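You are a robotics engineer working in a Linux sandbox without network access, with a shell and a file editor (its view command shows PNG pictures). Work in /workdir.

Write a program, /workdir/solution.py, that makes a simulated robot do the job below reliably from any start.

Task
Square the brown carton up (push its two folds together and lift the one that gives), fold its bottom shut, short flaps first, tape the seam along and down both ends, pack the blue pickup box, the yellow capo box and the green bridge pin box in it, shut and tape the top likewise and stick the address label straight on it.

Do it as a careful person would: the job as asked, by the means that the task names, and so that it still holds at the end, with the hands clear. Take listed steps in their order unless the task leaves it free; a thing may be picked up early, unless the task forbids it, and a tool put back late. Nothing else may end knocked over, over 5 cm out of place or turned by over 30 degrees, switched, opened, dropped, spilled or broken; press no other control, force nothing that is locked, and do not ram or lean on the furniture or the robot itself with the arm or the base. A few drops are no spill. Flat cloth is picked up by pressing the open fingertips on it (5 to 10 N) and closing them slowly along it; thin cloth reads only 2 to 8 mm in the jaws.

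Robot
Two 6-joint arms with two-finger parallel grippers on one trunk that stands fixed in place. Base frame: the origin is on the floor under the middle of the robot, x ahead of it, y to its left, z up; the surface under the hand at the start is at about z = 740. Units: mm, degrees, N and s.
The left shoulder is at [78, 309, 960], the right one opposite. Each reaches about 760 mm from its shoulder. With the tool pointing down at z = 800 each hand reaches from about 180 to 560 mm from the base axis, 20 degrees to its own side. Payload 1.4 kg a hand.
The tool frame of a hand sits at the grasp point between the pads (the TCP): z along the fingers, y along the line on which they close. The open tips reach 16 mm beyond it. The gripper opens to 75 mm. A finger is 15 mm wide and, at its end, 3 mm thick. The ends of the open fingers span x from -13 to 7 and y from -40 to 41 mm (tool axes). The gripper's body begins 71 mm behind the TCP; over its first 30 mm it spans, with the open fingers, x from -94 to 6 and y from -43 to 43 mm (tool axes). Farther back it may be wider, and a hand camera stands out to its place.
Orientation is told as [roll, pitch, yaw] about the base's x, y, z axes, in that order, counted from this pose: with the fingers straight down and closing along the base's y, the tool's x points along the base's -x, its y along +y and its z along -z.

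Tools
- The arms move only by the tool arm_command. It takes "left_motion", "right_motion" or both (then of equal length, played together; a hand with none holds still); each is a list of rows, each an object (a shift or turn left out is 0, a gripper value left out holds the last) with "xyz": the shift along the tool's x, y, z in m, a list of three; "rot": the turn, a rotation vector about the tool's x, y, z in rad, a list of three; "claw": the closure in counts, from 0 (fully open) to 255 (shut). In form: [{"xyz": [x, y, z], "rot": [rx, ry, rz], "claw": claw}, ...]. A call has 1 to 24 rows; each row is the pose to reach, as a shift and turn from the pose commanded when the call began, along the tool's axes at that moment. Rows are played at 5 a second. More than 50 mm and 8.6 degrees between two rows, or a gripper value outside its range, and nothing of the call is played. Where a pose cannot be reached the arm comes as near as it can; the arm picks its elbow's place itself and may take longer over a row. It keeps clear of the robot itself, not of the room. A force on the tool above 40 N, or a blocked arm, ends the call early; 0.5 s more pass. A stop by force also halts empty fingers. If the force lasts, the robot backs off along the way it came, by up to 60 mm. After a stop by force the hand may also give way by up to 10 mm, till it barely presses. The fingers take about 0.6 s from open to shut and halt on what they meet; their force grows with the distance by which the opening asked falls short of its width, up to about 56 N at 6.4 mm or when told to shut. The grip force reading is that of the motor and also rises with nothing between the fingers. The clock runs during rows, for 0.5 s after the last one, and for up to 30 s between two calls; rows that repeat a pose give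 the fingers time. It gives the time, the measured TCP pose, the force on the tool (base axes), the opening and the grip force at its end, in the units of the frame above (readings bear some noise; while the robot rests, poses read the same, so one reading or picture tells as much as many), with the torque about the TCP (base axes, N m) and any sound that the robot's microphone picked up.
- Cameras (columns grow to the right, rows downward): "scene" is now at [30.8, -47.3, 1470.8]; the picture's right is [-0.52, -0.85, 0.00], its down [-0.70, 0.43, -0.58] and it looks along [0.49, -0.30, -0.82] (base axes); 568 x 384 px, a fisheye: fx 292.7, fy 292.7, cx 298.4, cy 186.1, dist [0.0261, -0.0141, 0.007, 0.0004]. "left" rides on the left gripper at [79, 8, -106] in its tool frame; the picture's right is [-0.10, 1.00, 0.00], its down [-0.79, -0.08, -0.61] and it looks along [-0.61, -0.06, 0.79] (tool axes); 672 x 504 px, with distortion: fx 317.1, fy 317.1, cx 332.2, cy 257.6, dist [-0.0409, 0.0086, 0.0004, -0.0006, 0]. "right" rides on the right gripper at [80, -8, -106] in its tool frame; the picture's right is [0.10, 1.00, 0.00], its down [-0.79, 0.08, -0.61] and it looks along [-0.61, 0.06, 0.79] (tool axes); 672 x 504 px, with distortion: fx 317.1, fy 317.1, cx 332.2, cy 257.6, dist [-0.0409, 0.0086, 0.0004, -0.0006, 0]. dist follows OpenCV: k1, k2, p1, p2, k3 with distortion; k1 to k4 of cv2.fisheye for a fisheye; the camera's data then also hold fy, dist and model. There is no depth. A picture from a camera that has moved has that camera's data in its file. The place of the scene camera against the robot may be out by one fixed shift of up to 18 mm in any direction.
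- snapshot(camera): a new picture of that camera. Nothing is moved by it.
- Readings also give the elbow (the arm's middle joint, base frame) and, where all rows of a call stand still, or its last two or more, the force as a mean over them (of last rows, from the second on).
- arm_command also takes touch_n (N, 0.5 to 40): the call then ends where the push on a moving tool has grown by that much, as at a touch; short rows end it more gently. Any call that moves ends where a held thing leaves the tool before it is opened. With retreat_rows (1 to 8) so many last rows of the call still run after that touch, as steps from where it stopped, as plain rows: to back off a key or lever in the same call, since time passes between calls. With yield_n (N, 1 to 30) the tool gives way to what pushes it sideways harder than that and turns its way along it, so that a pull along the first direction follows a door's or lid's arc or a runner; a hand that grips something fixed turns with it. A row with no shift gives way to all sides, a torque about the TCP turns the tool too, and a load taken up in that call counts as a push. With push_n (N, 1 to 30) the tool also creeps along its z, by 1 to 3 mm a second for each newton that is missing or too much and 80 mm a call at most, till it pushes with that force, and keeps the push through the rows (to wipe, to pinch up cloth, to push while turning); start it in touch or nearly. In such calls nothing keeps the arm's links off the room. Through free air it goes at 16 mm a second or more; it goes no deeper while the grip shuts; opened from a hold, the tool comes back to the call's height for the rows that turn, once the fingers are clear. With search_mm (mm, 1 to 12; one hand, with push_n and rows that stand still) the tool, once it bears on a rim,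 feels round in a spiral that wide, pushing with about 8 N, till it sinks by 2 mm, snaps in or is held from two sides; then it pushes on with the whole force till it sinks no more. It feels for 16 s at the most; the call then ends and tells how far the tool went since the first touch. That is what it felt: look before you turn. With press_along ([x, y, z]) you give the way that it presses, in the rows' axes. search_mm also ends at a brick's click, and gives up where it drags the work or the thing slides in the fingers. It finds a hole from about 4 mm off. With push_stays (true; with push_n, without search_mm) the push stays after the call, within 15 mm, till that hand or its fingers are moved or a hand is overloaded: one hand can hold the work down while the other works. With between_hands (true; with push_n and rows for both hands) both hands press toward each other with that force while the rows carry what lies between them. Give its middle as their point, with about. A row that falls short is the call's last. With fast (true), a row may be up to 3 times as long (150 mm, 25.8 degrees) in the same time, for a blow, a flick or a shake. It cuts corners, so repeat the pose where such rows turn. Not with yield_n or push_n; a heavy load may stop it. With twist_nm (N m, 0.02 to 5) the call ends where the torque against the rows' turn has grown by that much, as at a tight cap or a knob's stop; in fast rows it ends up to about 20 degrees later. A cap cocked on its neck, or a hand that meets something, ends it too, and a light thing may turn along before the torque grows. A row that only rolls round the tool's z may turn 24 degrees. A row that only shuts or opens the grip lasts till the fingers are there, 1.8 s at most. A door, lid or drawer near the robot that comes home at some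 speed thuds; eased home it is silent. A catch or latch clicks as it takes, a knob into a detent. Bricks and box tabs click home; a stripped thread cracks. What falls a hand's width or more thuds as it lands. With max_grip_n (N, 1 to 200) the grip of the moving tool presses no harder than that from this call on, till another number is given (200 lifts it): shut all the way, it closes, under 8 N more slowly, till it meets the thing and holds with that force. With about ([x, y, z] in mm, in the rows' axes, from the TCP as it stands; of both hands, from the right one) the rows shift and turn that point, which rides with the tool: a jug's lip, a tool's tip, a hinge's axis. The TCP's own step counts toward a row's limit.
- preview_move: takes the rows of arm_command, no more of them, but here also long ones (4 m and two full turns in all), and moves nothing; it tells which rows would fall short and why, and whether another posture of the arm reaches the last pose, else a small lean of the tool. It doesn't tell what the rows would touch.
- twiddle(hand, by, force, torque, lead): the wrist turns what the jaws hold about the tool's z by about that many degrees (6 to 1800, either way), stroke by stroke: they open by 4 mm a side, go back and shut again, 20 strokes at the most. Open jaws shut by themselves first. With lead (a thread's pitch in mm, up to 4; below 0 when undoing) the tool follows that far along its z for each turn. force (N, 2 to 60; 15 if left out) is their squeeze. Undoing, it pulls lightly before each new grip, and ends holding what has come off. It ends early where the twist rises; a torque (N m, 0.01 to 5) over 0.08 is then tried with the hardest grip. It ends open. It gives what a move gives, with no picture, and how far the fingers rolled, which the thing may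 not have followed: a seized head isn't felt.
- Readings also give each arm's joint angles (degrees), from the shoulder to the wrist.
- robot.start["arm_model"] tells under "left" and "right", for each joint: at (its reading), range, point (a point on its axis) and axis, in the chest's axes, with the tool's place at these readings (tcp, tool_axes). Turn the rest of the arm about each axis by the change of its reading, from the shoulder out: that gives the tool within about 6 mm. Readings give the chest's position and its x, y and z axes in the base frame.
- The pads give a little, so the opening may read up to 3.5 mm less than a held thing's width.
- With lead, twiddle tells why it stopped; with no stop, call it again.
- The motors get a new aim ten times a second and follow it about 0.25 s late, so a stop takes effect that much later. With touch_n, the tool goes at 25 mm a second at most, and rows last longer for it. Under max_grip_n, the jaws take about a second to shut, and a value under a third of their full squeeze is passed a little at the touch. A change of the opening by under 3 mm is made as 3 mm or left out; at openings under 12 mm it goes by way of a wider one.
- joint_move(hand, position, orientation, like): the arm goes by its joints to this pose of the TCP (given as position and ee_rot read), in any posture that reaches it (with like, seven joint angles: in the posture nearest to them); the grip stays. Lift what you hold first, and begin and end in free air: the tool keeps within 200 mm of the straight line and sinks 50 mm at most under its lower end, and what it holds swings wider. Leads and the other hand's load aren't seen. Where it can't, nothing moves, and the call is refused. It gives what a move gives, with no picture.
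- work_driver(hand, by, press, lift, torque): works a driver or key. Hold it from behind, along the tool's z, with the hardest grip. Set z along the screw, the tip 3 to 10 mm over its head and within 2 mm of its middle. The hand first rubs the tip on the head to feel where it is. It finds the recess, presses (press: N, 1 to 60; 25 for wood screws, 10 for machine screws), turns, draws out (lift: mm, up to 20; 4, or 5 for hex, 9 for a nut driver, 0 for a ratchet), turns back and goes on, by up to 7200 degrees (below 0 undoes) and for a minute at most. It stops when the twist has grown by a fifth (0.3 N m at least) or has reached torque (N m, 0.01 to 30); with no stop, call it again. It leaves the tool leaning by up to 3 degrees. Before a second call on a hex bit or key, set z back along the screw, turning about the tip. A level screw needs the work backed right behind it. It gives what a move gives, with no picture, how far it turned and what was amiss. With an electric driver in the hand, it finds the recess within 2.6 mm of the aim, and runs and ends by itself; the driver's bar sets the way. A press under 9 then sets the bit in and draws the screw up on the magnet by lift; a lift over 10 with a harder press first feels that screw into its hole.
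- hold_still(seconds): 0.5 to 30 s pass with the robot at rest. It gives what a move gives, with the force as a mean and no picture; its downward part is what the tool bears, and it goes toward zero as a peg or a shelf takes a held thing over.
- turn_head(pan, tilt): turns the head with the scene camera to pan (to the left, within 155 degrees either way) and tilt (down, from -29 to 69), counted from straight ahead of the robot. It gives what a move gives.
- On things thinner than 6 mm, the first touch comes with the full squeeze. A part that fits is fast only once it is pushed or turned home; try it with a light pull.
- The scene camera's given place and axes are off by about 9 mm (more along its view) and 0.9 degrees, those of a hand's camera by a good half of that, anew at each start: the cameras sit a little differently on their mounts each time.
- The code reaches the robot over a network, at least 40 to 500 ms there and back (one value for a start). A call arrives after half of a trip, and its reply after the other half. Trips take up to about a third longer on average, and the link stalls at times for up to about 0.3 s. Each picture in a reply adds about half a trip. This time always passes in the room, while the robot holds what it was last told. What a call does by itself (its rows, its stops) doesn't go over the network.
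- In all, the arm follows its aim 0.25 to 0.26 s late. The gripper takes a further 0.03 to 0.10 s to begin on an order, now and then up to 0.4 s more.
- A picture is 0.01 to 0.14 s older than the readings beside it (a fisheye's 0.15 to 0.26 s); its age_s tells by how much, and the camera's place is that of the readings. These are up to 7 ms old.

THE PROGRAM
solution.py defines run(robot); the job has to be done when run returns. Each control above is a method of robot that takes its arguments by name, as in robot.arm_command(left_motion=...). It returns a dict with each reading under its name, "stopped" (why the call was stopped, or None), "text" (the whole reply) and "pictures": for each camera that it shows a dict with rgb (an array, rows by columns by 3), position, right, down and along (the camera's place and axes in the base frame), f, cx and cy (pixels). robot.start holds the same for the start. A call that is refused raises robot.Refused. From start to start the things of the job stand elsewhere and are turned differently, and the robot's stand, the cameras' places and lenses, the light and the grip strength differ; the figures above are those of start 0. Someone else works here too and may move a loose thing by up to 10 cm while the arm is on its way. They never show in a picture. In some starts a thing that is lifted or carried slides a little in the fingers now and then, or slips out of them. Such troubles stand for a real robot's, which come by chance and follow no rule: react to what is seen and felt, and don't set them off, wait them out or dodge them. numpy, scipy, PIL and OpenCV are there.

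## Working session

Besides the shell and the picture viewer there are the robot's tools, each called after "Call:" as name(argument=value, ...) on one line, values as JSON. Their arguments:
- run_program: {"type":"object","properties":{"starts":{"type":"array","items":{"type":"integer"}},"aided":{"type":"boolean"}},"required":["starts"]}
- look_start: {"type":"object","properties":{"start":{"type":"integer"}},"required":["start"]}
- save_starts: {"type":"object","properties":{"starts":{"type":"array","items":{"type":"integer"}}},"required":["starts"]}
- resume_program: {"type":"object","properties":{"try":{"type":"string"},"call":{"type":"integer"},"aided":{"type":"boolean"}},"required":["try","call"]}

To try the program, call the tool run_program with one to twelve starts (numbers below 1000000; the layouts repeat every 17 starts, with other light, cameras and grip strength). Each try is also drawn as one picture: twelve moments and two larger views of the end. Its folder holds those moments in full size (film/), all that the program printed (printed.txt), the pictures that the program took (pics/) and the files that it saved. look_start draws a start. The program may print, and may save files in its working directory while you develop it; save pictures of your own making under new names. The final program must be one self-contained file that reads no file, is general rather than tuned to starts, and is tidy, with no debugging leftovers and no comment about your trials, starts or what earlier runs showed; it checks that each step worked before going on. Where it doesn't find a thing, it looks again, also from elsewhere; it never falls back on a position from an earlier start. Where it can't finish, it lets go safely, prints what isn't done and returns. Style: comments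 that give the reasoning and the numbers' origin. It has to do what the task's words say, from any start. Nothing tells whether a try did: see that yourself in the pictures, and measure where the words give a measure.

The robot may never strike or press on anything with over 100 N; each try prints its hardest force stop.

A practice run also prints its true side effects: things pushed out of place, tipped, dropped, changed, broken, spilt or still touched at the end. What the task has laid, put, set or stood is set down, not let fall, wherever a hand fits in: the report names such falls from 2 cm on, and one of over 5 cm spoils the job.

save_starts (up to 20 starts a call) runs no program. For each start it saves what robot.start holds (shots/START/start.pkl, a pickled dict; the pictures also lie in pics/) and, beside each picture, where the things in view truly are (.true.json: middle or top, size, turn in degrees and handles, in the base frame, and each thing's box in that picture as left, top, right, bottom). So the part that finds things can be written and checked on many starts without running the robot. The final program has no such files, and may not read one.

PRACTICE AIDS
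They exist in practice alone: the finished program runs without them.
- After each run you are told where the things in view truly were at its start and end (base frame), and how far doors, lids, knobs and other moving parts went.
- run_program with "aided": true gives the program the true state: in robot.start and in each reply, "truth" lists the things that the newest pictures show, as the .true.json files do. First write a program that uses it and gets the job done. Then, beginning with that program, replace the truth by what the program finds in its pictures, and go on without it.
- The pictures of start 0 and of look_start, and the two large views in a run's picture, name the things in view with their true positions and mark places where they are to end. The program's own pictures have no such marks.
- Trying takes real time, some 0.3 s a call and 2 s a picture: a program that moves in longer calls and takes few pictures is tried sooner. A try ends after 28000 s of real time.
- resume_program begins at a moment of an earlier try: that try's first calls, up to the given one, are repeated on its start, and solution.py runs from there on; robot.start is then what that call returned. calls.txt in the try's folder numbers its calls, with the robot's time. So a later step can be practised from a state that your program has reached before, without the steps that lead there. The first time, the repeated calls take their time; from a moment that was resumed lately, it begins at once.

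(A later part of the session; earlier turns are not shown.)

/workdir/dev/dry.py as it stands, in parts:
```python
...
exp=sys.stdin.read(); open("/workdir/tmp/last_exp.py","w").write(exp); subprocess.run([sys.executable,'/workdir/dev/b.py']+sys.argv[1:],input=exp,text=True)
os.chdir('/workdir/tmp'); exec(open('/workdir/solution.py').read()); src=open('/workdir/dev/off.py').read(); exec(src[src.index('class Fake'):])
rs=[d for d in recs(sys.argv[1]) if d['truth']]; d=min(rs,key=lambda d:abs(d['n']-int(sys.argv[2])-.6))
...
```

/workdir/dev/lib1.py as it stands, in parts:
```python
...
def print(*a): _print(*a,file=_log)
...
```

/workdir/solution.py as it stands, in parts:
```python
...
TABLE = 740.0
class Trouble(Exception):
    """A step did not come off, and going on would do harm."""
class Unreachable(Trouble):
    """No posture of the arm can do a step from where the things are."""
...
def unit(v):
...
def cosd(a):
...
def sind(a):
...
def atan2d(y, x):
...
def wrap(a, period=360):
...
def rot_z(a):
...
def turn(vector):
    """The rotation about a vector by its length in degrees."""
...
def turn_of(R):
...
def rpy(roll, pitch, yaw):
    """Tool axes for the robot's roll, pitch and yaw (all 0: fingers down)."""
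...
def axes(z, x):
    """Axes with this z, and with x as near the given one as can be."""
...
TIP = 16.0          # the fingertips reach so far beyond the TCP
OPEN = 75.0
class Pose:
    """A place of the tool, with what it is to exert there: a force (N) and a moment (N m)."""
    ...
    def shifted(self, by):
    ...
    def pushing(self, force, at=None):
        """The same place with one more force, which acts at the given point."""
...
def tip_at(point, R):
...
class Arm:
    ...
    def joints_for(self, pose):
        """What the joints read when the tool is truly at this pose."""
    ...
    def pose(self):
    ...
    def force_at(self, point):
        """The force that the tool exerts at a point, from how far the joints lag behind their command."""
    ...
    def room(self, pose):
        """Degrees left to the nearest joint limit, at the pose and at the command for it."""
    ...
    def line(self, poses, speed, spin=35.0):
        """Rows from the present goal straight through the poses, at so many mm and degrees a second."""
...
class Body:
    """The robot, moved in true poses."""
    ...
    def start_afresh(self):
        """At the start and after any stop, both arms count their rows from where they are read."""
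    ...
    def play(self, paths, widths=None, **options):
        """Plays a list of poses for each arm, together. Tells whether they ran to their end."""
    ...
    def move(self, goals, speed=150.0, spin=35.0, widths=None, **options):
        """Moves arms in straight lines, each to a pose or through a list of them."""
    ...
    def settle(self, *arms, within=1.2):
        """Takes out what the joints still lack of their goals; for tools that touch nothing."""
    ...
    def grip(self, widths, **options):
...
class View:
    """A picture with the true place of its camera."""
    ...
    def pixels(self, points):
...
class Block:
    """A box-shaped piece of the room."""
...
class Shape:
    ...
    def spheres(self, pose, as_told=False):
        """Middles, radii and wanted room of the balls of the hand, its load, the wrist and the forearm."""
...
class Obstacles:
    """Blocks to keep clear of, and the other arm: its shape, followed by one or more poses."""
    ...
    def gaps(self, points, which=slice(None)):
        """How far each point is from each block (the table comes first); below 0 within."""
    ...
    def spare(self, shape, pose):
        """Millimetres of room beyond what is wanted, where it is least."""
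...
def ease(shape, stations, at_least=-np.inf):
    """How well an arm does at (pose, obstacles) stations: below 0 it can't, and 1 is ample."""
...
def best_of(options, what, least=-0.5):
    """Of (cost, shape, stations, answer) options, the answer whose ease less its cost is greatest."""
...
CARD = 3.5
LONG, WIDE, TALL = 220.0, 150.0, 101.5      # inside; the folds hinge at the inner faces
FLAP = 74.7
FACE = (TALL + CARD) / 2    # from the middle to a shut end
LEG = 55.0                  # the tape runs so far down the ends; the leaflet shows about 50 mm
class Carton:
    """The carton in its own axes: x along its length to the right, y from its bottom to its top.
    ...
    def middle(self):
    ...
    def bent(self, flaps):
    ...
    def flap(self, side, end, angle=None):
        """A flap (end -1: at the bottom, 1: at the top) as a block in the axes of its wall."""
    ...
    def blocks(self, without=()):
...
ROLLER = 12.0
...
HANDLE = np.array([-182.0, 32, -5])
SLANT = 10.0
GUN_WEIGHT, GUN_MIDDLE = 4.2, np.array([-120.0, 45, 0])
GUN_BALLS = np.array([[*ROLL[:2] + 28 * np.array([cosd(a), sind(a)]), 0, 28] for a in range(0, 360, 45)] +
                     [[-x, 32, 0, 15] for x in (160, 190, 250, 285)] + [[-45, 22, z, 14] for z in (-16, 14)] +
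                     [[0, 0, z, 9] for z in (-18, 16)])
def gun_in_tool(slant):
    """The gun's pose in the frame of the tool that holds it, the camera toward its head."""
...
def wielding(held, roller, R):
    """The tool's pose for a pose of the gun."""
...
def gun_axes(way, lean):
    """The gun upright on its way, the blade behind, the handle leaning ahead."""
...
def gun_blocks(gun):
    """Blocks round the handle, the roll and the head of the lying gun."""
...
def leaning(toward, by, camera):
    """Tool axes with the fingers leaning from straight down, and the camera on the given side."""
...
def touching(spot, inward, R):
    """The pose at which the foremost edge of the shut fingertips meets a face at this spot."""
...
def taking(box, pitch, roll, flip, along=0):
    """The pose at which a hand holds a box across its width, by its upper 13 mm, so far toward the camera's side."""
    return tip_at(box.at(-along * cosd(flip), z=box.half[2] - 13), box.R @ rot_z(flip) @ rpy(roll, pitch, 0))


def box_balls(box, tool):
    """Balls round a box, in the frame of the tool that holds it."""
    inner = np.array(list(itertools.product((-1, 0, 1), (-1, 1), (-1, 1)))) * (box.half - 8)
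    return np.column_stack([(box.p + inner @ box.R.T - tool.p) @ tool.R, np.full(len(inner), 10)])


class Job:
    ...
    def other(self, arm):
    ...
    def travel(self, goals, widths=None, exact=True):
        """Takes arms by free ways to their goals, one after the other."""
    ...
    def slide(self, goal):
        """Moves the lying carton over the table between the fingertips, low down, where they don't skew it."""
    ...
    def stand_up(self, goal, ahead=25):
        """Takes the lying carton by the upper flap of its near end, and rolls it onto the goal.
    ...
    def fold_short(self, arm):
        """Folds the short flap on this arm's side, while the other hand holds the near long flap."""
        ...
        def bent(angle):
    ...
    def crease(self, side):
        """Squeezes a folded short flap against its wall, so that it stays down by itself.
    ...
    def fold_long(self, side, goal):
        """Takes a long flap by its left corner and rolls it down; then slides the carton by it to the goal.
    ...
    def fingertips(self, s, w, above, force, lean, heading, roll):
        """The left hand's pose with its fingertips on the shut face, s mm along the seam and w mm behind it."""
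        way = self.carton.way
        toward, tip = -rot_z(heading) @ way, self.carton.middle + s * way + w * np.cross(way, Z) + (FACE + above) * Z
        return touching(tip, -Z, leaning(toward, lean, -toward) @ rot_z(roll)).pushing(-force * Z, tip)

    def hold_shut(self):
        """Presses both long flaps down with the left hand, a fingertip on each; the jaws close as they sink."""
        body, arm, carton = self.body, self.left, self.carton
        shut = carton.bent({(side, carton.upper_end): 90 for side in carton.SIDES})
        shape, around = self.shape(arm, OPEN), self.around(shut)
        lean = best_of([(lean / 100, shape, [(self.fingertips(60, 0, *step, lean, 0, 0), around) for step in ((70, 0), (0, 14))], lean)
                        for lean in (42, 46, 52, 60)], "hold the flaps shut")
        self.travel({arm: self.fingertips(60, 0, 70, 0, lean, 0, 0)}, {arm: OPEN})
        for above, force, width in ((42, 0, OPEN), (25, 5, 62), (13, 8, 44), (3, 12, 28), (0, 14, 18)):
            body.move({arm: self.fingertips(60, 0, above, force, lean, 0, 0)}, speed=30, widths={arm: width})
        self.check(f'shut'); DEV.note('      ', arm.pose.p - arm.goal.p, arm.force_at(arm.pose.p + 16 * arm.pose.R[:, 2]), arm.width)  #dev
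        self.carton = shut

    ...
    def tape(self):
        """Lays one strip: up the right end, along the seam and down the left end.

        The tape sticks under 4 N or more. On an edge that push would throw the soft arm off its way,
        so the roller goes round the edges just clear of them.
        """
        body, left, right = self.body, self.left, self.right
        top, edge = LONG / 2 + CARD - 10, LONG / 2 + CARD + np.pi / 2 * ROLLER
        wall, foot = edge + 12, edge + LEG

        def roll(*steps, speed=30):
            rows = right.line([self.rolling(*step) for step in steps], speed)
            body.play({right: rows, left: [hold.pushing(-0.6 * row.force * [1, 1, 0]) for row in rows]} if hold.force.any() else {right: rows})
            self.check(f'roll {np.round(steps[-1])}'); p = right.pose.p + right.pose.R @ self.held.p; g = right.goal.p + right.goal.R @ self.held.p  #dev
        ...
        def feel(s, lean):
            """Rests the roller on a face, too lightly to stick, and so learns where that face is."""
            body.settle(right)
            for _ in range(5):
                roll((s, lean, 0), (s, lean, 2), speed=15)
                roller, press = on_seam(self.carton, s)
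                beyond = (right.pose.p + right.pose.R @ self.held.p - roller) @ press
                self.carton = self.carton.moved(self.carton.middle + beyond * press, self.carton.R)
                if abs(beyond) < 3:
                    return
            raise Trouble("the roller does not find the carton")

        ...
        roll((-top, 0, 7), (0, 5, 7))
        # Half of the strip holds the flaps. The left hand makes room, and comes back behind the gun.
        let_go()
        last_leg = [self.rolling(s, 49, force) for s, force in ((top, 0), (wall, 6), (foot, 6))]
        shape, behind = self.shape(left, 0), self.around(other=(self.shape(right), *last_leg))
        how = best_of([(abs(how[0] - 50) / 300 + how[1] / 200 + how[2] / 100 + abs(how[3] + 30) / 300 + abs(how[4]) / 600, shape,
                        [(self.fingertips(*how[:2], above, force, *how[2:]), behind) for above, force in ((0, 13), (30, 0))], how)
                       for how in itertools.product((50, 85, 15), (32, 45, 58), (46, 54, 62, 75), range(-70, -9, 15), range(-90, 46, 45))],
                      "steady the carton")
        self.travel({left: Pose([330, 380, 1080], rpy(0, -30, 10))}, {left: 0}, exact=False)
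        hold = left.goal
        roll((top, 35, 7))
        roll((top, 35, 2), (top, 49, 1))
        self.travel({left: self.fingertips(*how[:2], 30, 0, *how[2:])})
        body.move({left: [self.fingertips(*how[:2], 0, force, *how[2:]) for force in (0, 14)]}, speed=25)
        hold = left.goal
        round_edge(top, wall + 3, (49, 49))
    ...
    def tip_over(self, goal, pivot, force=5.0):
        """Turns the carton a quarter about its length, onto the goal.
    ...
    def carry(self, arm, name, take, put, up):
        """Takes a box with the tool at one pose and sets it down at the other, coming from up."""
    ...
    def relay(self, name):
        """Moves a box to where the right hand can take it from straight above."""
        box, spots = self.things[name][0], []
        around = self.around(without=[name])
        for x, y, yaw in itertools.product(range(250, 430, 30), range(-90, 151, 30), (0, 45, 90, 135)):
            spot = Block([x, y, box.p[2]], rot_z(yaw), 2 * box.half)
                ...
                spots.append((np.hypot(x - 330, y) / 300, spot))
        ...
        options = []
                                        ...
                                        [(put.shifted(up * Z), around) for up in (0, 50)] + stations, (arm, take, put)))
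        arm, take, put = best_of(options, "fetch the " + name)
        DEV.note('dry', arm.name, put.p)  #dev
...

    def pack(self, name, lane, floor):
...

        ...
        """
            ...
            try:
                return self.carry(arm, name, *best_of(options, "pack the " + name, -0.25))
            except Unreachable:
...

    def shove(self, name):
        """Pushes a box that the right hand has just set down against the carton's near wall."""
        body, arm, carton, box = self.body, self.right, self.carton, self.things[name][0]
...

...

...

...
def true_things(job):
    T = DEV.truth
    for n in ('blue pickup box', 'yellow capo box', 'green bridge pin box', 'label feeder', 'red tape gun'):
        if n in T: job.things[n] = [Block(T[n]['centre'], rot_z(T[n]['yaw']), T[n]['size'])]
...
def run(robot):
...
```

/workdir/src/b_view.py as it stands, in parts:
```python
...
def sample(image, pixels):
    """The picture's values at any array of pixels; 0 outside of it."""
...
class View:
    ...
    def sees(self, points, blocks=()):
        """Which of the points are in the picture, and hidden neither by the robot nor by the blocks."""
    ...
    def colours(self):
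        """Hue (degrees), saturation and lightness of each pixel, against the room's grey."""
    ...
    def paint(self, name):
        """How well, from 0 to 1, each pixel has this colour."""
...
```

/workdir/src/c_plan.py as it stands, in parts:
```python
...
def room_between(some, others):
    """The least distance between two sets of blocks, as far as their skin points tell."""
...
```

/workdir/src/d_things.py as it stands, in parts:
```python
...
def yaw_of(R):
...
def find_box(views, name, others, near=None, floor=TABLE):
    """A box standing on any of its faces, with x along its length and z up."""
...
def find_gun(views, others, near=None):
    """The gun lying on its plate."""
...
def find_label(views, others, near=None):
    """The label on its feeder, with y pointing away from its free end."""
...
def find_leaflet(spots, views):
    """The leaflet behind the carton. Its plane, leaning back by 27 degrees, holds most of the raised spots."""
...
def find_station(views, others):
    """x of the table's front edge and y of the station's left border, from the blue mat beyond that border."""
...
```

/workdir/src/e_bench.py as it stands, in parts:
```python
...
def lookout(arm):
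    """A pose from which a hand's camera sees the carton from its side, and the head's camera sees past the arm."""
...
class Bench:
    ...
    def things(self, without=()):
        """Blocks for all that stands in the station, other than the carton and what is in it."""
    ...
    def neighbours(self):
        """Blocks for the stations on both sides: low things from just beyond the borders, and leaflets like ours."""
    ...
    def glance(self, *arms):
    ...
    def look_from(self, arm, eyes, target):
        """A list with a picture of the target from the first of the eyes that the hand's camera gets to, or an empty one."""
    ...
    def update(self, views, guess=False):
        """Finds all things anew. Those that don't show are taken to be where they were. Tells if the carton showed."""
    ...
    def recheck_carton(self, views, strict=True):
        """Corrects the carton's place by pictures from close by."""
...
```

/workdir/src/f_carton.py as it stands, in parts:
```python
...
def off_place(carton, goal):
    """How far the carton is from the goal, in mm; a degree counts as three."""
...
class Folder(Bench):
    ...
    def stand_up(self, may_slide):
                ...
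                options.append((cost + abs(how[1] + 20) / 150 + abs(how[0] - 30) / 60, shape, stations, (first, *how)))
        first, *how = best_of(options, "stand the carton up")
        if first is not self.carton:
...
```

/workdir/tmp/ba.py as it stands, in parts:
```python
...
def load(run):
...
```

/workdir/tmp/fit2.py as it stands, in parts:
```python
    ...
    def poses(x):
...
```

```bash
cd /workdir && cat > src/g_tape.py <<'E'


# ------------------------------------------------------------------ taping

def shifted_gun(gun, by, degrees):
    """The lying gun, shifted, and turned about its middle."""
    R = rot_z(degrees) @ gun.R
    return Pose(gun.p + by + (gun.R - R) @ GUN_MIDDLE, R)


def gun_offset(gun, goal):
    return goal.p + goal.R @ GUN_MIDDLE - gun.p - gun.R @ GUN_MIDDLE, wrap(yaw_of(goal.R) - yaw_of(gun.R))


def tape_shown(views, carton, others):
    """Which share of its right leg, of the seam and of its left leg shows tape; 1 for a part that is hidden."""
    edge, shares = LONG / 2 + CARD + np.pi / 2 * ROLLER, []
    for first, last in ((-edge - 40, -edge - 6), (-LONG / 2 + 5, LONG / 2 - 5), (edge + 6, edge + 40)):
        spots = np.array([roller + (ROLLER + 1) * press * 0.85 + w * np.cross(carton.way, Z) for w in (-10, 10)
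                          for roller, press in (on_seam(carton, s) for s in np.arange(first, last, 5))])
        seen = [view.sees(spots, carton.blocks() + others) for view in views]
        found = sum(sees * sample(view.paint("tape"), view.pixels(spots)) for view, sees in zip(views, seen))
        shown = sum(seen) > 0
        DEV.tape(views, seen, spots)  #dev
        shares.append(np.mean(found[shown] > 0.4 * sum(seen)[shown]) if shown.sum() > 4 else 1.0)
    return shares


class Taper(Folder):
    """The steps with the tape gun."""

    def recheck_gun(self, views):
        gun = find_gun(views, self.carton.blocks(), self.gun)
        if not gun or np.linalg.norm(gun_offset(self.gun, gun)[0]) > 20:
            raise Trouble("the gun is not where it was")
        self.gun = gun
        DEV.watched(self, 'gun')  #dev

    def at_handle(self, gun, up=0.0):
        """The right hand's pose for taking the gun, with the camera toward its head: only so can the wrist stand it up."""
        return wielding(gun_in_tool(SLANT), gun.p + up * Z, gun.R)

    def gun_room(self, gun):
        return min(self.right.room(self.at_handle(gun, up)) for up in (0, 80))

    def gun_spot(self):
        """A free place at which the gun lies so that the wrist can turn round to take it."""
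        near = self.things(["gun"]) + self.carton.blocks() + self.spot(self.carton, *FOR_LONG_FLAPS).blocks()
        spots = []
        for dx, dy in itertools.product(range(-150, 91, 30), range(-90, 61, 30)):
            turned = (shifted_gun(self.gun, np.array([dx, dy, 0]), degrees) for degrees in range(0, 80, 3))
            spots += itertools.islice((gun for gun in turned if self.gun_room(gun) > 8), 1)

        def cost(gun):
            shift, degrees = gun_offset(self.gun, gun)
            return (np.linalg.norm(shift) / 200 + degrees / 150 + max(0, 70 - room_between(gun_blocks(gun), near)) / 30 +
                    max(0, 10 - room_between(gun_blocks(gun), self.neighbours())) / 8 +
                    max(0, self.front + 75 - (gun.p + gun.R @ GUN_MIDDLE)[0]) / 10)
        if not spots:
            raise Unreachable("no way to take the gun")
        DEV.note('choose', 'gun spot', gun_offset(self.gun, min(spots, key=cost)), round(min(map(cost, spots)), 2))  #dev
        return min(spots, key=cost)

    def shift_gun(self, goal):
        """Drags the gun over the table by its handle, with the camera toward the robot."""
        body, arm = self.body, self.right

        def grasp(t, up, along, pitch):
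            shift, degrees = gun_offset(self.gun, goal)
            gun = shifted_gun(self.gun, t * shift * [1, 1, 0], t * degrees)
            return Pose(gun.p + gun.R @ [along, *HANDLE[1:]] + up * Z, gun.R @ rpy(0, pitch, 0))

        shape, free = self.shape(arm, 50), self.around(without=["gun"])
        beside = [Obstacles(gun_blocks(gun)[1:]) for gun in (self.gun, goal)]
        how = best_of([((-200 - how[0]) / 150 + abs(how[1] + 15) / 100, shape,
                        [(grasp(t, up, *how), around) for t in (0, 1) for up in (0, 60) for around in (free, beside[t])], how)
                       for how in itertools.product((-200, -215, -235), (0, -8, -15, -25, -35))], "drag the gun")
        self.approach(lambda: {arm: grasp(0, 60, *how)}, {arm: 50}, self.recheck_gun)
        body.move({arm: grasp(0, 0, *how)}, speed=50)
        self.seize(arm, "gun", 16, 27)
        body.move({arm: [grasp(t, 0, *how).pushing(2 * Z) for t in np.linspace(0, 1, 6)] + [grasp(1, 0, *how)]}, speed=50, spin=20)
        body.settle(arm, within=3)
        body.grip({arm: 50})
        body.move({arm: grasp(1, 60, *how)}, speed=80)
        self.gun = goal

    def hold_gun(self, held):
        self.held, arm = held, self.right
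        arm.load = np.column_stack([held.p + GUN_BALLS[:, :3] @ held.R.T, GUN_BALLS[:, 3]])
        arm.weight, arm.weight_at = GUN_WEIGHT, held.p + held.R @ GUN_MIDDLE

    def take_gun(self):
        body, arm = self.body, self.right
        self.approach(lambda: {arm: self.at_handle(self.gun, 70)}, {arm: 60}, self.recheck_gun)
        body.move({arm: self.at_handle(self.gun)}, speed=50)
        body.settle(arm, within=2)
        self.seize(arm, "gun", 16, 27)
        self.hold_gun(gun_in_tool(SLANT))
        DEV.in_hand(self, 'taken')  #dev
        body.move({arm: [self.at_handle(self.gun, up) for up in (0, 80)]}, speed=60)

    def put_gun_down(self):
        body, arm = self.body, self.right
        grasp = wielding(self.held, self.gun.p, self.gun.R)
        self.travel({arm: grasp.shifted(60 * Z)})
        DEV.in_hand(self, 'back')  #dev
        body.move({arm: [grasp.shifted(8 * Z)]}, speed=50)
        body.move({arm: [grasp, grasp.pushing(-arm.weight * Z, grasp.p + grasp.R @ arm.weight_at)]}, speed=15)
        arm.load, arm.weight, self.held = None, 0.0, None
        body.move({arm: grasp})
        body.grip({arm: 55})
        body.move({arm: grasp.shifted(70 * Z)}, speed=80)

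    def fingertips(self, s, w, above, force, lean, heading, roll):
        """The left hand's pose with its fingertips on the shut face, s mm along the seam and w mm behind it."""
        way = self.carton.way
        toward, tip = -rot_z(heading) @ way, self.carton.middle + s * way + w * np.cross(way, Z) + (FACE + above) * Z
        return touching(tip, -Z, leaning(toward, lean, -toward) @ rot_z(roll)).pushing(-force * Z, tip)

    def shut(self):
        return self.carton.bent({(side, self.carton.upper_end): 90 for side in Carton.SIDES})

    def hold_shut(self):
        """Presses both long flaps down with the left hand, a fingertip on each; the jaws close as they sink."""
        body, arm = self.body, self.left
        shape, around = self.shape(arm, OPEN), self.around(self.shut())
        lean = best_of([(lean / 100, shape, [(self.fingertips(60, 0, *step, lean, 0, 0), around) for step in ((70, 0), (0, 14))], lean)
                        for lean in (42, 46, 52, 60)], "hold the flaps shut")
        self.approach(lambda: {arm: self.fingertips(60, 0, 75, 0, lean, 0, 0)}, {arm: OPEN})
        for above, force, width in ((42, 0, OPEN), (25, 5, 62), (13, 8, 44), (3, 12, 28), (0, 14, 18)):
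            body.move({arm: self.fingertips(60, 0, above, force, lean, 0, 0)}, speed=30, widths={arm: width})
        DEV.watched(self, 'shut', arm)  #dev
        if abs(arm.pose.p[2] - arm.goal.p[2]) > 14:
            raise Trouble("the long flaps don't go down together")
        self.expected, self.carton = self.carton, self.shut()

    def rolling(self, s, lean, force, gap=0.0):
        roller, press = on_seam(self.carton, s)
        return wielding(self.held, roller - gap * press, gun_axes(self.carton.way, lean)).pushing(force * press, roller)

    def lay_strip(self):
        """Lays one strip: up the right end, along the seam and down the left end.

        The tape sticks under 4 N or more. On an edge that push would throw the soft arm off its way,
        so the roller goes round the edges just clear of them.
        """
        body, left, right = self.body, self.left, self.right
        top, edge = LONG / 2 + CARD - 10, LONG / 2 + CARD + np.pi / 2 * ROLLER
        wall, foot = edge + 12, edge + LEG
        aside = Pose([330, 380, 1080], rpy(0, -30, 10))

        def roll(*steps, speed=30):
            rows = right.line([self.rolling(*step) for step in steps], speed)
            body.play({right: rows, left: [hold.pushing(-0.6 * row.force * [1, 1, 0]) for row in rows]} if hold.force.any() else {right: rows})
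            DEV.rolled(self, steps[-1])  #dev

        def feel(s, lean):
            """Rests the roller on a face, too lightly to stick, and so learns where that face is."""
            body.settle(right)
            for _ in range(5):
                roll((s, lean, 0), (s, lean, 2), speed=15)
                roller, press = on_seam(self.carton, s)
                beyond = (right.pose.p + right.pose.R @ self.held.p - roller) @ press
                self.carton = self.carton.moved(self.carton.middle + beyond * press, self.carton.R)
                if abs(beyond) < 3:
                    return
            raise Trouble("the roller does not find the carton")

        def round_edge(first, last, leans):
            roll((first, leans[0], 0, 0), *[(s, lean, 0, 6) for s, lean in zip(np.linspace(first, last, 5), np.linspace(*leans, 5))])

        def let_go():
            body.move({left: [Pose(left.pose.p, left.goal.R), Pose(left.pose.p + 45 * unit(Z - left.goal.R[:, 2]), left.goal.R)]}, speed=60)

        self.travel({right: self.rolling(-foot, -5, 0, 50)}, exact=False)
        DEV.in_hand(self, 'upright')  #dev
        self.hold_shut()
        hold = left.goal
        body.move({right: self.rolling(-foot, -5, 0, 10)}, speed=60)
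        feel(-foot, -5)
        roll((-foot, -5, 6), (-wall, -5, 6))
        round_edge(-wall, -top, (-5, 0))
        feel(-top, 0)
        roll((-top, 0, 7), (0, 5, 7))
        # Half of the strip holds the flaps. The left hand makes room, and comes back behind the gun.
        let_go()
        last_leg = [self.rolling(s, 49, force) for s, force in ((top, 0), (wall, 6), (foot, 6))]
        shape, behind = self.shape(left, 0), self.around(other=(self.shape(right), *last_leg))
        how = best_of([(abs(how[0] - 50) / 300 + how[1] / 200 + how[2] / 100 + abs(how[3] + 30) / 300 + abs(how[4]) / 600, shape,
                        [(self.fingertips(*how[:2], above, force, *how[2:]), behind) for above, force in ((0, 13), (30, 0))], how)
                       for how in itertools.product((50, 85, 15), (32, 45, 58), (46, 54, 62, 75), range(-70, -9, 15), range(-90, 46, 45))],
                      "steady the carton")
        self.travel({left: aside}, {left: 0}, exact=False)
        hold = left.goal
        roll((top, 35, 7))
        roll((top, 35, 2), (top, 49, 1))
        self.travel({left: self.fingertips(*how[:2], 30, 0, *how[2:])})
        body.move({left: [self.fingertips(*how[:2], 0, force, *how[2:]) for force in (0, 14)]}, speed=25)
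        hold = left.goal
        round_edge(top, wall + 3, (49, 49))
        feel(wall + 3, 49)
        roll((wall + 3, 49, 5), (foot + 5, 49, 5))
        roll((foot + 5, 33, 5))     # below 41 degrees the blade bears on the wall, and cuts
        roll((foot + 5, 45, 0), (foot + 5, 45, 0, 10))
        let_go()
        self.travel({left: aside}, exact=False)
        body.move({right: self.rolling(foot, 30, 0, 35).shifted(90 * Z)}, speed=80)
        self.expected = None

    def tape(self):
        self.take_gun()
        self.lay_strip()
        self.put_gun_down()
        views, carton = self.watch(), self.carton
        end = carton.middle - LONG / 2 * carton.way
        views += self.look_from(self.right, [end - far * carton.way + [back, 0, up] for far, back, up in
                                             ((200, -100, 160), (180, -160, 170), (160, -200, 200))], end)
        shares = tape_shown(views, carton, self.things())
        DEV.note('tape', np.round(shares, 2).tolist(), self.body.heard)  #dev
        if min(shares) > 0.8 or DEV.trust:  #dev
            self.taped.add(carton.upper_end)
            self.carton = self.shut()
E
cat > src/h_pack.py <<'E'


# ------------------------------------------------------ packing and labelling

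# Each box's place: how far behind the seam it is set down, and how high above the table. The hand gets
# into the carton only near its middle, and the short flaps need 6 cm at each end to be bent over. So
# the blue box is then shoved to the near wall, and the green one goes on the yellow one.
BERTHS = {"blue pickup box": (4, 7), "yellow capo box": (16, 7), "green bridge pin box": (16, 35)}


def taking(box, pitch, roll, flip, along=0):
    """The pose at which a hand holds a box across its width, by its upper 13 mm, so far toward the camera's side."""
    return tip_at(box.at(-along * cosd(flip), z=box.half[2] - 13), box.R @ rot_z(flip) @ rpy(roll, pitch, 0))


def box_balls(box, tool):
    """Balls round a box, in the frame of the tool that holds it."""
    inner = np.array(list(itertools.product((-1, 0, 1), (-1, 1), (-1, 1)))) * (box.half - 8)
    return np.column_stack([(box.p + inner @ box.R.T - tool.p) @ tool.R, np.full(len(inner), 10)])


def shows_inside(views, carton, name):
    """Whether a box's colour shows on a patch of the carton's floor as large as half of its smallest side."""
    cells = np.stack(np.mgrid[-105:106:5, -25:-24, -70:71:5], -1).reshape(-1, 3) @ carton.R.T + carton.middle
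    area = max(25 * (view.sees(cells, carton.blocks()) * sample(view.paint(name.split()[0]), view.pixels(cells))).sum() for view in views)
    DEV.note('inside', name, round(area))  #dev
    return area > np.prod(BOXES[name][1:]) / 2


class Packer(Taper):
    """The steps with the boxes and the label."""

    def pick(self, arm, name, how):
        def recheck(views):
            box = find_box(views, name, self.carton.blocks() + self.things([name]), self.boxes[name])
            if not box or np.linalg.norm(box.p - self.boxes[name].p) > 20 or abs(box.half - self.boxes[name].half).any():
                raise Trouble(f"the {name} is not where it was")
            self.boxes[name] = box
            DEV.watched(self, name)  #dev

        self.approach(lambda: {arm: taking(self.boxes[name], *how).shifted(55 * Z)}, {arm: OPEN}, recheck)
        box = self.boxes[name]
        take = taking(box, *how)
        self.body.move({arm: take}, speed=60)
        self.seize(arm, name, 2 * box.half[1] - 6, 2 * box.half[1] + 4, max_grip_n=30)
        del self.boxes[name]
        arm.load, self.carried = box_balls(box, take), (name, box, take)
        self.body.move({arm: take.shifted(55 * Z)}, speed=80)

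    def put(self, arm, pose, up):
        """Sets down the box in a hand that is at pose + up, and goes back there."""
        body, (name, box, take) = self.body, self.carried
        body.move({arm: pose.shifted(up * 14 / up[2])}, speed=70)
        body.settle(arm)
        body.move({arm: pose.shifted(-2 * Z)}, speed=25)
        DEV.note('down', arm.pose.p - arm.goal.p)  #dev
        turned, arm.load = pose.R @ take.R.T, None
        self.boxes[name] = Block(pose.p + turned @ (box.p - take.p), rot_z(yaw_of(turned @ box.R)), 2 * box.half)
        body.grip({arm: 2 * box.half[1] + 7}, max_grip_n=200)
        body.move({arm: pose.shifted(up)}, speed=80)

    def relay(self, name):
        """Moves a box to where the right hand can take it from straight above."""
        box, spots = self.boxes[name], []
        around = self.around(without=[name])
        for x, y, yaw in itertools.product(range(250, 490, 30), range(-90, 151, 30), (0, 45, 90, 135)):
            spot = Block([x, y, box.p[2]], rot_z(yaw), 2 * box.half)
            if x > self.front + 55 and around.gaps(spot.p + np.linspace(-1, 1, 5)[:, None] * spot.R[:, 0] * spot.half[0])[1:].min() > 55:
                spots.append((np.hypot(x - 330, y) / 300, spot))
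        spots = [(cost, spot) for cost, spot in sorted(spots, key=lambda s: s[0]) if max(
            ease(self.shape(self.right, OPEN), [(taking(spot, 8, 0, flip, 12).shifted(up * Z), around) for up in (0, 55)])
            for flip in (0, 180)) > 0.7][:24]
        options = []
        for arm in self.body.arms:
            shape = self.shape(arm, OPEN)
            for how in itertools.product(range(-60, 61, 10), (0, 12, -12, 24, -24), (0, 180)):
                stations = [(taking(box, *how).shifted(up * Z), around) for up in (0, 55)]
                if ease(shape, stations, 0) > 0:
                    for (cost, spot), turned in itertools.product(spots, (0, 180)):
                        put = taking(spot, how[0], 0, how[2] + turned)
                        options.append((cost + abs(how[0]) / 100 + abs(how[1]) / 25, shape,
                                        [(put.shifted(up * Z), around) for up in (0, 55)] + stations, (arm, how, put)))
        arm, how, put = best_of(options, "fetch the " + name)
        DEV.note('dry', arm.name, how, put.p)  #dev
        self.pick(arm, name, how)
        self.travel({arm: put.shifted(55 * Z)})
        self.put(arm, put, 55 * Z)

    def pack(self, name):
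        """Sets a box down in the carton, lengthwise and midway between its ends; or first fetches it.

        The hand is nearly as long and as wide as the carton. Leaning a little toward the robot, it keeps
        its wrist off the far flap.
        """
        if name not in self.boxes:
            raise Trouble(f"the {name} is not to be seen")
        arm, box, (lane, floor) = self.right, self.boxes[name], BERTHS[name]

        def berth(how, lean, sense):
            """The hand's pose with the box in place, and the way up from there."""
            way, far, tilt = self.carton.way, np.cross(self.carton.way, Z), turn(-lean * self.carton.way)
            edge = self.carton.middle + (lane - box.half[1]) * far + (floor - FACE) * Z
            tilted = Block(edge + tilt @ (box.half[1] * far + box.half[2] * Z), tilt @ axes(Z, sense * way), 2 * box.half)
            return taking(tilted, *how), (TALL + FLAP + 25 - floor) * Z + (1.4 * lean - lane) * far

        shape, around, inside, options = self.shape(arm, 2 * box.half[1] + 7), self.around(without=[name]), Obstacles(self.carton.blocks()), []
        for pitch, flip, lean, along, sense in itertools.product((8, 0), (0, 180), (3, 7, 11), (0, 3, -3), (1, -1)):
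            how = (pitch, 0, flip, 2 * pitch - 4 + along)
            put, up = berth(how, lean, sense)
            options.append((lean / 100 + abs(along) / 50, shape, [(taking(box, *how).shifted(h * Z), around) for h in (0, 55)] +
                            [(put.shifted(t * up), inside) for t in (0, 1, 0.3, 0.6)], (how, lean, sense)))
        try:
            way = best_of(options, "pack the " + name, -0.25)
        except Unreachable:
            return self.relay(name)
        self.pick(arm, name, way[0])
        self.approach(lambda: {arm: Pose.shifted(*berth(*way))}, None)
        self.put(arm, *berth(*way))
        self.packed.append(name)
        if name == next(iter(BERTHS)):
            self.shove(name)
        if not shows_inside(self.glance(arm), self.carton, name):
            self.packed.remove(name)
        DEV.watched(self, name)  #dev

    def shove(self, name):
        """Pushes a box that the right hand has just set down against the carton's near wall."""
        body, arm, carton, box = self.body, self.right, self.carton, self.boxes[name]
        far, camera = np.cross(carton.way, Z), carton.way * np.sign(carton.way @ arm.goal.R[:, 0])

        def tips(w, up, lean):
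            return tip_at(carton.middle + w * far - 4 * camera + (box.p[2] + box.half[2] + up - carton.middle[2]) * Z, leaning(far, lean, camera))

        behind, end = (box.p - carton.middle) @ far + box.half[1] + 17, 2 * box.half[1] - WIDE / 2 + 9
        body.move({arm: tips(20, 110, 8)}, speed=80, widths={arm: 0})
        body.move({arm: [tips(behind, 15, 15), tips(behind, -12, 15)]}, speed=60)
        body.move({arm: tips(end, -12, 3)}, speed=40)
        body.move({arm: [tips(end + 8, 10, 3), tips(0, 160, 3)]}, speed=80)

    # ---------------------------------------------------------------- the label

    def stick_label(self):
        """Pulls the label off its feeder by the free end, and lays it along the seam, where the right hand presses it on."""
        body, left, right = self.body, self.left, self.right
        if not self.label:
            raise Trouble("the label is not to be seen")

        def grasp(depth, up, dip, flip):
            label = self.label
            return tip_at(label.at(y=depth - label.half[1], z=up), axes(cosd(dip) * label.R[:, 1] - sind(dip) * Z, flip * label.R[:, 0]))

        def lay(s, up, dip):
            way = self.carton.way
            return tip_at(self.carton.middle + s * way + (FACE + up) * Z, axes(-cosd(dip) * way - sind(dip) * Z, flip * np.cross(Z, way)))

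        def dab(s, up, force, lean, heading, spin):
            way = self.carton.way
            spot = self.carton.middle + s * way + (FACE + up) * Z
            return touching(spot, -Z, leaning(rot_z(heading) @ way, lean, -way) @ rot_z(spin)).pushing(-force * Z, spot)

        def press(s):
            body.move({right: [Pose(right.goal.p + 14 * Z * right.goal.force.any(), right.goal.R), dab(s, 14, 0, *how)]}, speed=60)
            body.move({right: [dab(s, 0, 0, *how), dab(s, 0, 6, *how)]}, speed=20)

        def recheck(views):
            label = find_label(views, self.carton.blocks(), self.label)
            if not label or np.linalg.norm(label.p - self.label.p) > 20:
                raise Trouble("the label is not where it was")
            self.label = label
            DEV.watched(self, 'label')  #dev

        shape, around, options = self.shape(left, 26), self.around(without=["feeder"]), []
        for dip, flip in itertools.product((12, 20, 28), (1, -1)):
            options.append((dip / 50, shape, [(grasp(*step, dip, flip), around) for step in ((14, 0), (-30, 0), (-90, 30))] +
                            [(lay(43, up, 27), Obstacles([])) for up in (10, 110)], (dip, flip)))
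        dip, flip = best_of(options, "take the label")
        shape, around = self.shape(right, 0), self.around(other=(self.shape(left, 26), lay(43, 12, 27), lay(43, 110, 10)))
        how = best_of([(abs(how[0] - 25) / 100 + abs(how[1]) / 200, shape,
                        [(dab(*step, *how), around) for step in ((-120, 70, 0), (-40, 0, 6), (0, 0, 6))], how)
                       for how in itertools.product((15, 25, 35, 45), range(-90, 31, 30), range(-180, 180, 45))], "press the label on")
        self.travel({right: dab(-120, 70, 0, *how)}, {right: 0})
        self.approach(lambda: {left: grasp(-30, 0, dip, flip)}, {left: 26}, recheck)
        body.move({left: grasp(14, 0, dip, flip)}, speed=40)
        body.settle(left)
        body.grip({left: 0})
        body.move({left: [grasp(depth, up, dip, flip) for depth, up in ((0, 4), (-30, 12), (-90, 30))]}, speed=30)
        # The label droops by 28 degrees; the hand dips with it as it sinks, so that the free end touches first.
        left.load = np.array([[0, 0, TIP + 50, 30], [0, 0, TIP + 90, 45.0]])
        self.approach(lambda: {left: lay(43, 110, 10)}, None, lambda views: self.recheck_carton(views, False))
        self.label = left.load = None
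        DEV.in_hand(self, 'label')  #dev
        for up, dip in ((70, 15), (45, 20), (25, 24), (13, 27)):
            body.move({left: lay(43, up, dip)}, speed=25)
            body.settle(left)
        body.move({right: dab(-40, 40, 0, *how)}, speed=60)
        press(-40)
        press(-12)
        body.grip({left: 12})
        body.move({left: [lay(80, 16, 27), lay(130, 60, 27)]}, speed=25)
        self.travel({left: lookout(left)}, exact=False)
        for s in (10, 30, 48):
            press(s)
        body.move({right: [Pose(right.goal.p, right.goal.R), dab(30, 70, 0, *how)]}, speed=60)
        self.labelled = True
E
cat > src/i_run.py <<'E'


# --------------------------------------------------------------------- the job

class Job(Packer):
    """Chooses each step by what it sees, so that one that failed comes up again."""

    def __init__(self, robot):
        super().__init__(robot)
        self.tries, self.labelled = collections.Counter(), False

    def closing(self, end):
        """The steps that shut and tape an end: the name of each, whether it is due, and how to do it."""
        carton, which = self.carton, "top" if end > 0 else "bottom"
        angles = {side: carton.flaps[side, end] for side in carton.SIDES}

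        def placing(work, where):
            name, goal = f"place the carton for {work}", self.spot(carton, *where)
            return name, self.tries[name] < 2 and off_place(carton, goal) > 35, lambda: self.slide(goal)

        if max(angles["front"], angles["back"]) < 30:
            for arm in (self.right, self.left):
                yield f"fold the {arm.name} {which} flap", angles[arm.name] < 66, lambda: self.fold_short(arm)
            for side in ("left", "right"):      # below 80 degrees, a short flap jams the long ones
                name = f"crease the {side} {which} flap"
                yield name, angles[side] < (180, 82, 76, 76, 76)[self.tries[name]], lambda: self.crease(side)
        for side in (carton.far_side, carton.near_side):
            name = f"fold the {side} {which} flap"
            if angles[side] < (41 if self.tries[name] < 2 else 33):
                yield placing(f"its long {which} flaps", FOR_LONG_FLAPS)
                yield name, True, lambda: self.fold_long(side)
        yield placing(f"taping its {which}", FOR_TAPE)
        yield f"turn the gun for the {which}", self.gun_room(self.gun) < 2, lambda: self.shift_gun(self.gun_spot())
        yield f"tape the {which}", True, self.tape

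    def steps(self):
        """All steps that are left, in their order."""
        carton = self.carton
        if not self.taped:
            if carton.roll == LYING:
                name = "square the carton up"
                yield name, carton.square < (74 if self.tries[name] < 2 else 55), self.square_up
                yield "stand the carton up", True, lambda: self.stand_up(self.tries["stand the carton up"] < 3)
            yield "turn the bottom up", carton.roll != BOTTOM_UP, lambda: self.tip_over(BOTTOM_UP)
            yield from self.closing(-1)
        if 1 not in self.taped:
            yield f"turn the carton from {carton.roll} degrees", carton.roll != UPRIGHT, lambda: self.tip_over(UPRIGHT)
            for name in BOXES:
                yield "pack the " + name, name not in self.packed, lambda: self.pack(name)
            yield from self.closing(1)
        yield "stick the label on", not self.labelled, self.stick_label
        shift, degrees = gun_offset(self.gun, self.gun_home)
        yield "put the gun back", np.linalg.norm(shift) > 20 or abs(degrees) > 10, lambda: self.shift_gun(self.gun_home)

    def let_go(self):
        """After a step was broken off: slackens the arms, backs them off, and sets down what they carry."""
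        body = self.body
        for arm in body.arms:
            if arm.load is not None and arm.width < 12:     # it has slipped out
                arm.load, arm.weight, self.held = None, 0.0, None if arm is self.right else self.held
        body.move({arm: arm.pose for arm in body.arms})
        for arm in body.arms:
            if arm.load is None:
                body.grip({arm: max(arm.width + 12, 20)}, max_grip_n=200)
            shape, around = self.shape(arm), self.around()
            ways = [arm.goal.shifted(50 * unit(up * Z - back * arm.goal.R[:, 2])) for up, back in ((0.3, 1), (1, 1), (1, 0))]
            ways = [way for way in ways if arm.room(way) > 0]
            if ways and around.spare(shape, arm.goal) < 15:
                body.move({arm: max(ways, key=lambda way: around.spare(shape, way))}, speed=50)
        for arm in body.arms:
            if arm.load is None:
                self.travel({arm: lookout(arm)}, exact=False)
        for arm in body.arms:
            if self.held and arm is self.right:
                self.put_gun_down()
            elif arm.load is not None:
                self.travel({arm: self.carried[2].shifted(55 * Z)})
                self.put(arm, self.carried[2], 55 * Z)

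    def work(self):
        """Does the job. Returns the step that it gave up on, if any."""
        shaken = False
        while True:
            try:
                if shaken:
                    self.let_go()
                self.watch(thoroughly=shaken)
                name, step = next(((name, step) for name, due, step in self.steps() if due), (None, None))
                if not name or self.tries[name] >= 4:
                    return name
                self.tries[name] += 1
                DEV.step(self, name)  #dev
                shaken = False
                step()
            except (Trouble, self.body.robot.Refused) as trouble:
                print(f"{trouble}; letting go and looking again")
                DEV.note(DEV.n, 'TROUBLE', trouble)  #dev
                shaken += 1
                if shaken > 4:
                    return "get its hands free"
E
cat > dev/devlib.py <<'E'


import os, time, warnings, base64, traceback
warnings.simplefilter('ignore')
np.set_printoptions(precision=1, suppress=True, linewidth=200)
def I(v): return '[' + ' '.join(f'{x:.0f}' for x in np.round(v) + 0) + ']'
def brief(m, flaps=True):
    return f"{I(m.middle)} y{yaw_of(m.R):.0f} r{m.roll} sq{m.square:.0f} " + ' '.join(f"{k[0][0].upper()}{'BT'[k[1] > 0]}{v:.0f}" for k, v in m.flaps.items() if abs(v) > 2.5 and flaps)
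class Dev:
    """development hooks: logging, state saving for resume"""
    trust = True
    def __init__(s):
        s.f = open('log.txt', 'w', buffering=1) if os.path.exists('.link') else None
        s.n = 0; s.truth = {}; s.states = {}; s.t0 = time.time(); s.gauge = None; s.job = None; s.seen = None; s.stop_at = None; s.aided = False; s.want = False
    def note(s, *a): print(*a, file=s.f)
    def hook(s, robot):
        dev = s
        class Proxy:
            start = robot.start; Refused = robot.Refused
            def __getattr__(p, name):
                def g(**kw):
                    dev.n += 1; r = getattr(robot, name)(**kw); dev.eat(r); return r
                return g
        s.eat(robot.start); return Proxy()
    def eat(s, r):
        for t in r.get('truth') or []: s.truth[t['name']] = dict(t, n=s.n); s.aided = True
    def moved(s, b, paths):
        r = b.reply
        if r['stopped']: s.note(s.n, 'STOP', r['stopped'][:110])
        extra = [l for l in r['text'].split('\n') if any(w in l for w in ('thud', 'short', 'clear of', 'snap'))]
        if extra: s.note(s.n, 'TEXT', extra)
    def pack(s, job):
        b = job.body; robot, reply = b.robot, b.reply; b.robot = None; b.reply = {k: v for k, v in reply.items() if k not in ('pictures', 'truth')}
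        try: return dumps(dict(job=job, gauge=s.gauge, seen=s.seen))
        finally: b.robot, b.reply = robot, reply
    def step(s, job, name):
        s.note(f'== {s.n} {name} #{job.tries[name]} ({time.time() - s.t0:.0f} s)')
        job.tries[name] -= 1; s.states[s.n] = (name, s.pack(job)); job.tries[name] += 1
        if s.f: pickle.dump(s.states, open('states.pkl', 'wb'))
        if s.stop_at and s.stop_at(job, name): raise SystemExit
    def looked(s, b, cam, r):
        c = r['pictures'][cam]; k = 1 if cam == 'scene' else -1
        cv2.imwrite(f'v{s.n:04d}{cam[0]}.jpg', c['rgb'][::k, ::k, ::-1], [1, 90])
        d = dict(c); d['rgb'] = cv2.imencode('.png', c['rgb'])[1]
        pickle.dump(dict(n=s.n, cam=cam, pic=d, truth=r.get('truth'), state=s.pack(s.job)), open(f'q{s.n:04d}.pkl', 'wb'))
    def chose(s, what, e, score):
        if e == -np.inf: return s.note('choose', what, 'NONE')
        shape, st, ans = s.best; txt = ''
        if e < 0.3:
            k = int(np.argmin([ease(shape, [x]) for x in st])); txt = f'station {k}/{len(st)} ' + why(st[k][1], shape, st[k][0])
        s.note('choose', what, round(e, 2), [x for x in ans if np.isscalar(x)] if isinstance(ans, tuple) else ans, txt)
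    def surveyed(s, job, error):
        s.note('survey dz', error[2].round(1), 'front', job.front, 'border', job.border, 'leaflet', I(job.leaflet.p), 'gun', job.gun and I(job.gun.p), 'label', job.label and I(job.label.p), list(job.boxes))
        if not s.aided: return
        pairs = [(b.p, s.truth[k]['centre']) for k, b in job.boxes.items() if k in s.truth] + [(job.carton.wall('front').p, s.truth['brown carton']['centre'])]
        if job.gun and 'red tape gun' in s.truth: pairs.append((job.gun.p + job.gun.R @ [-141.5, 50.3, 1], s.truth['red tape gun']['centre']))
        a, t = np.array(pairs, float).transpose(1, 0, 2); a0, t0 = a.mean(0), t.mean(0); a, t = a - a0, t - t0
        R = rot_z(atan2d((t[:, 0] * a[:, 1] - t[:, 1] * a[:, 0]).sum(), (t[:, :2] * a[:, :2]).sum())); s.gauge = (R, (a0 - R @ t0) * [1, 1, 0])
        s.note('gauge', (a0 - t0).round(1), round(yaw_of(R), 2), 'res', abs(a - t @ R.T).max(0).round(1))
    def at(s, p): return s.gauge[0] @ np.array(p, float) + s.gauge[1]
    def true_carton(s, like):
        """the carton as the truth has it, in the calibration's frame"""
        fresh = {k[13:]: t for k, t in s.truth.items() if k.startswith('brown carton') and t['n'] >= s.n - 2}
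        if len(fresh) < 3: return None
        old = s.seen or like
        a = next((t['now'] if k != 'back wall' else 180 - t['now'] for k, t in fresh.items() if k.endswith('wall')), old.square)
        flaps = {**old.flaps, **{(k.split()[0], 1 if 'top' in k else -1): t['now'] for k, t in fresh.items() if k.endswith('flap')}}
        def res(x, R):
            m = Carton(x[:3], turn(x[3:]) @ R, a, flaps)
            r = [(m.wall(k.split()[0] if k else 'front') if not k.endswith('flap') else m.flap(k.split()[0], 1 if 'top' in k else -1)).p - s.at(t['centre']) for k, t in fresh.items() if k != 'inside']
            return np.r_[np.ravel(r), x[3:] * 1e-3]
        f, R = min(((least_squares(res, np.r_[c.p, 0, 0, 0], args=(c.R,)), c.R) for c in (like, old)), key=lambda r: r[0].cost)
        m = s.seen = Carton(f.x[:3], turn(f.x[3:]) @ R, a, flaps); m.fresh = [k for k in fresh if k.endswith('flap')]; return m
    def watched(s, job, what, arm=None):
        if arm: return s.note('     ', s.n, what, *[f'{a.name[0]} err {I(a.pose.p - a.goal.p)} F {I(a.force_at(a.pose.p + TIP * a.pose.R[:, 2]))}' for a in job.body.arms if a is arm or a.goal.force.any()])
        c = job.carton; txt = ''
        if s.gauge:
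            def off(name, p):
                t = s.truth.get(name); return I(p - s.at(t['centre'])) if t and t['n'] >= s.n - 2 else None
            if what in ('watch', 'close'):
                m = s.true_carton(c)
                if m:
                    bad = [f"{k[0][0].upper()}{'BT'[k[1] > 0]}{v:.0f}" for k, v in m.flaps.items() if abs(v - c.flaps[k]) > 5 and f"{k[0]} {'top' if k[1] > 0 else 'bottom'} flap" in m.fresh]
                    txt = f'| err {I(c.middle - m.middle)} {I(turn_of(c.R @ m.R.T))} sq{c.square - m.square:.0f} ' + ('TRUE ' + ' '.join(bad) if bad else '')
            elif what == 'gun': txt = f"gun err {off('red tape gun', job.gun.p + job.gun.R @ [-141.5, 50.3, 1])}"
            elif what == 'label': txt = f"label err {off('address label', job.label.p)}"
            elif what in job.boxes:
                t = s.truth.get(what); txt = f'err {off(what, job.boxes[what].p)}'
                if what in job.packed and t: txt += f" in carton {I((s.at(t['centre']) - c.middle) @ c.R)} yaw {t['yaw'] - yaw_of(c.R):.0f} tilt {t['tilt']} age {s.n - t['n']}"
        s.note('  ', s.n, what, brief(c) if what in ('watch', 'close') else '', txt)
    def rolled(s, job, step):
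        R = job.right; e = (R.pose.p + R.pose.R @ job.held.p - R.goal.p - R.goal.R @ job.held.p); w = job.carton.way
        s.note('     ', s.n, 'roll', I(step), 'err', I([e @ w, e @ np.cross(w, Z), e[2]]), 'w', R.width, 'L', I(job.left.pose.p - job.left.goal.p), len(job.body.heard))
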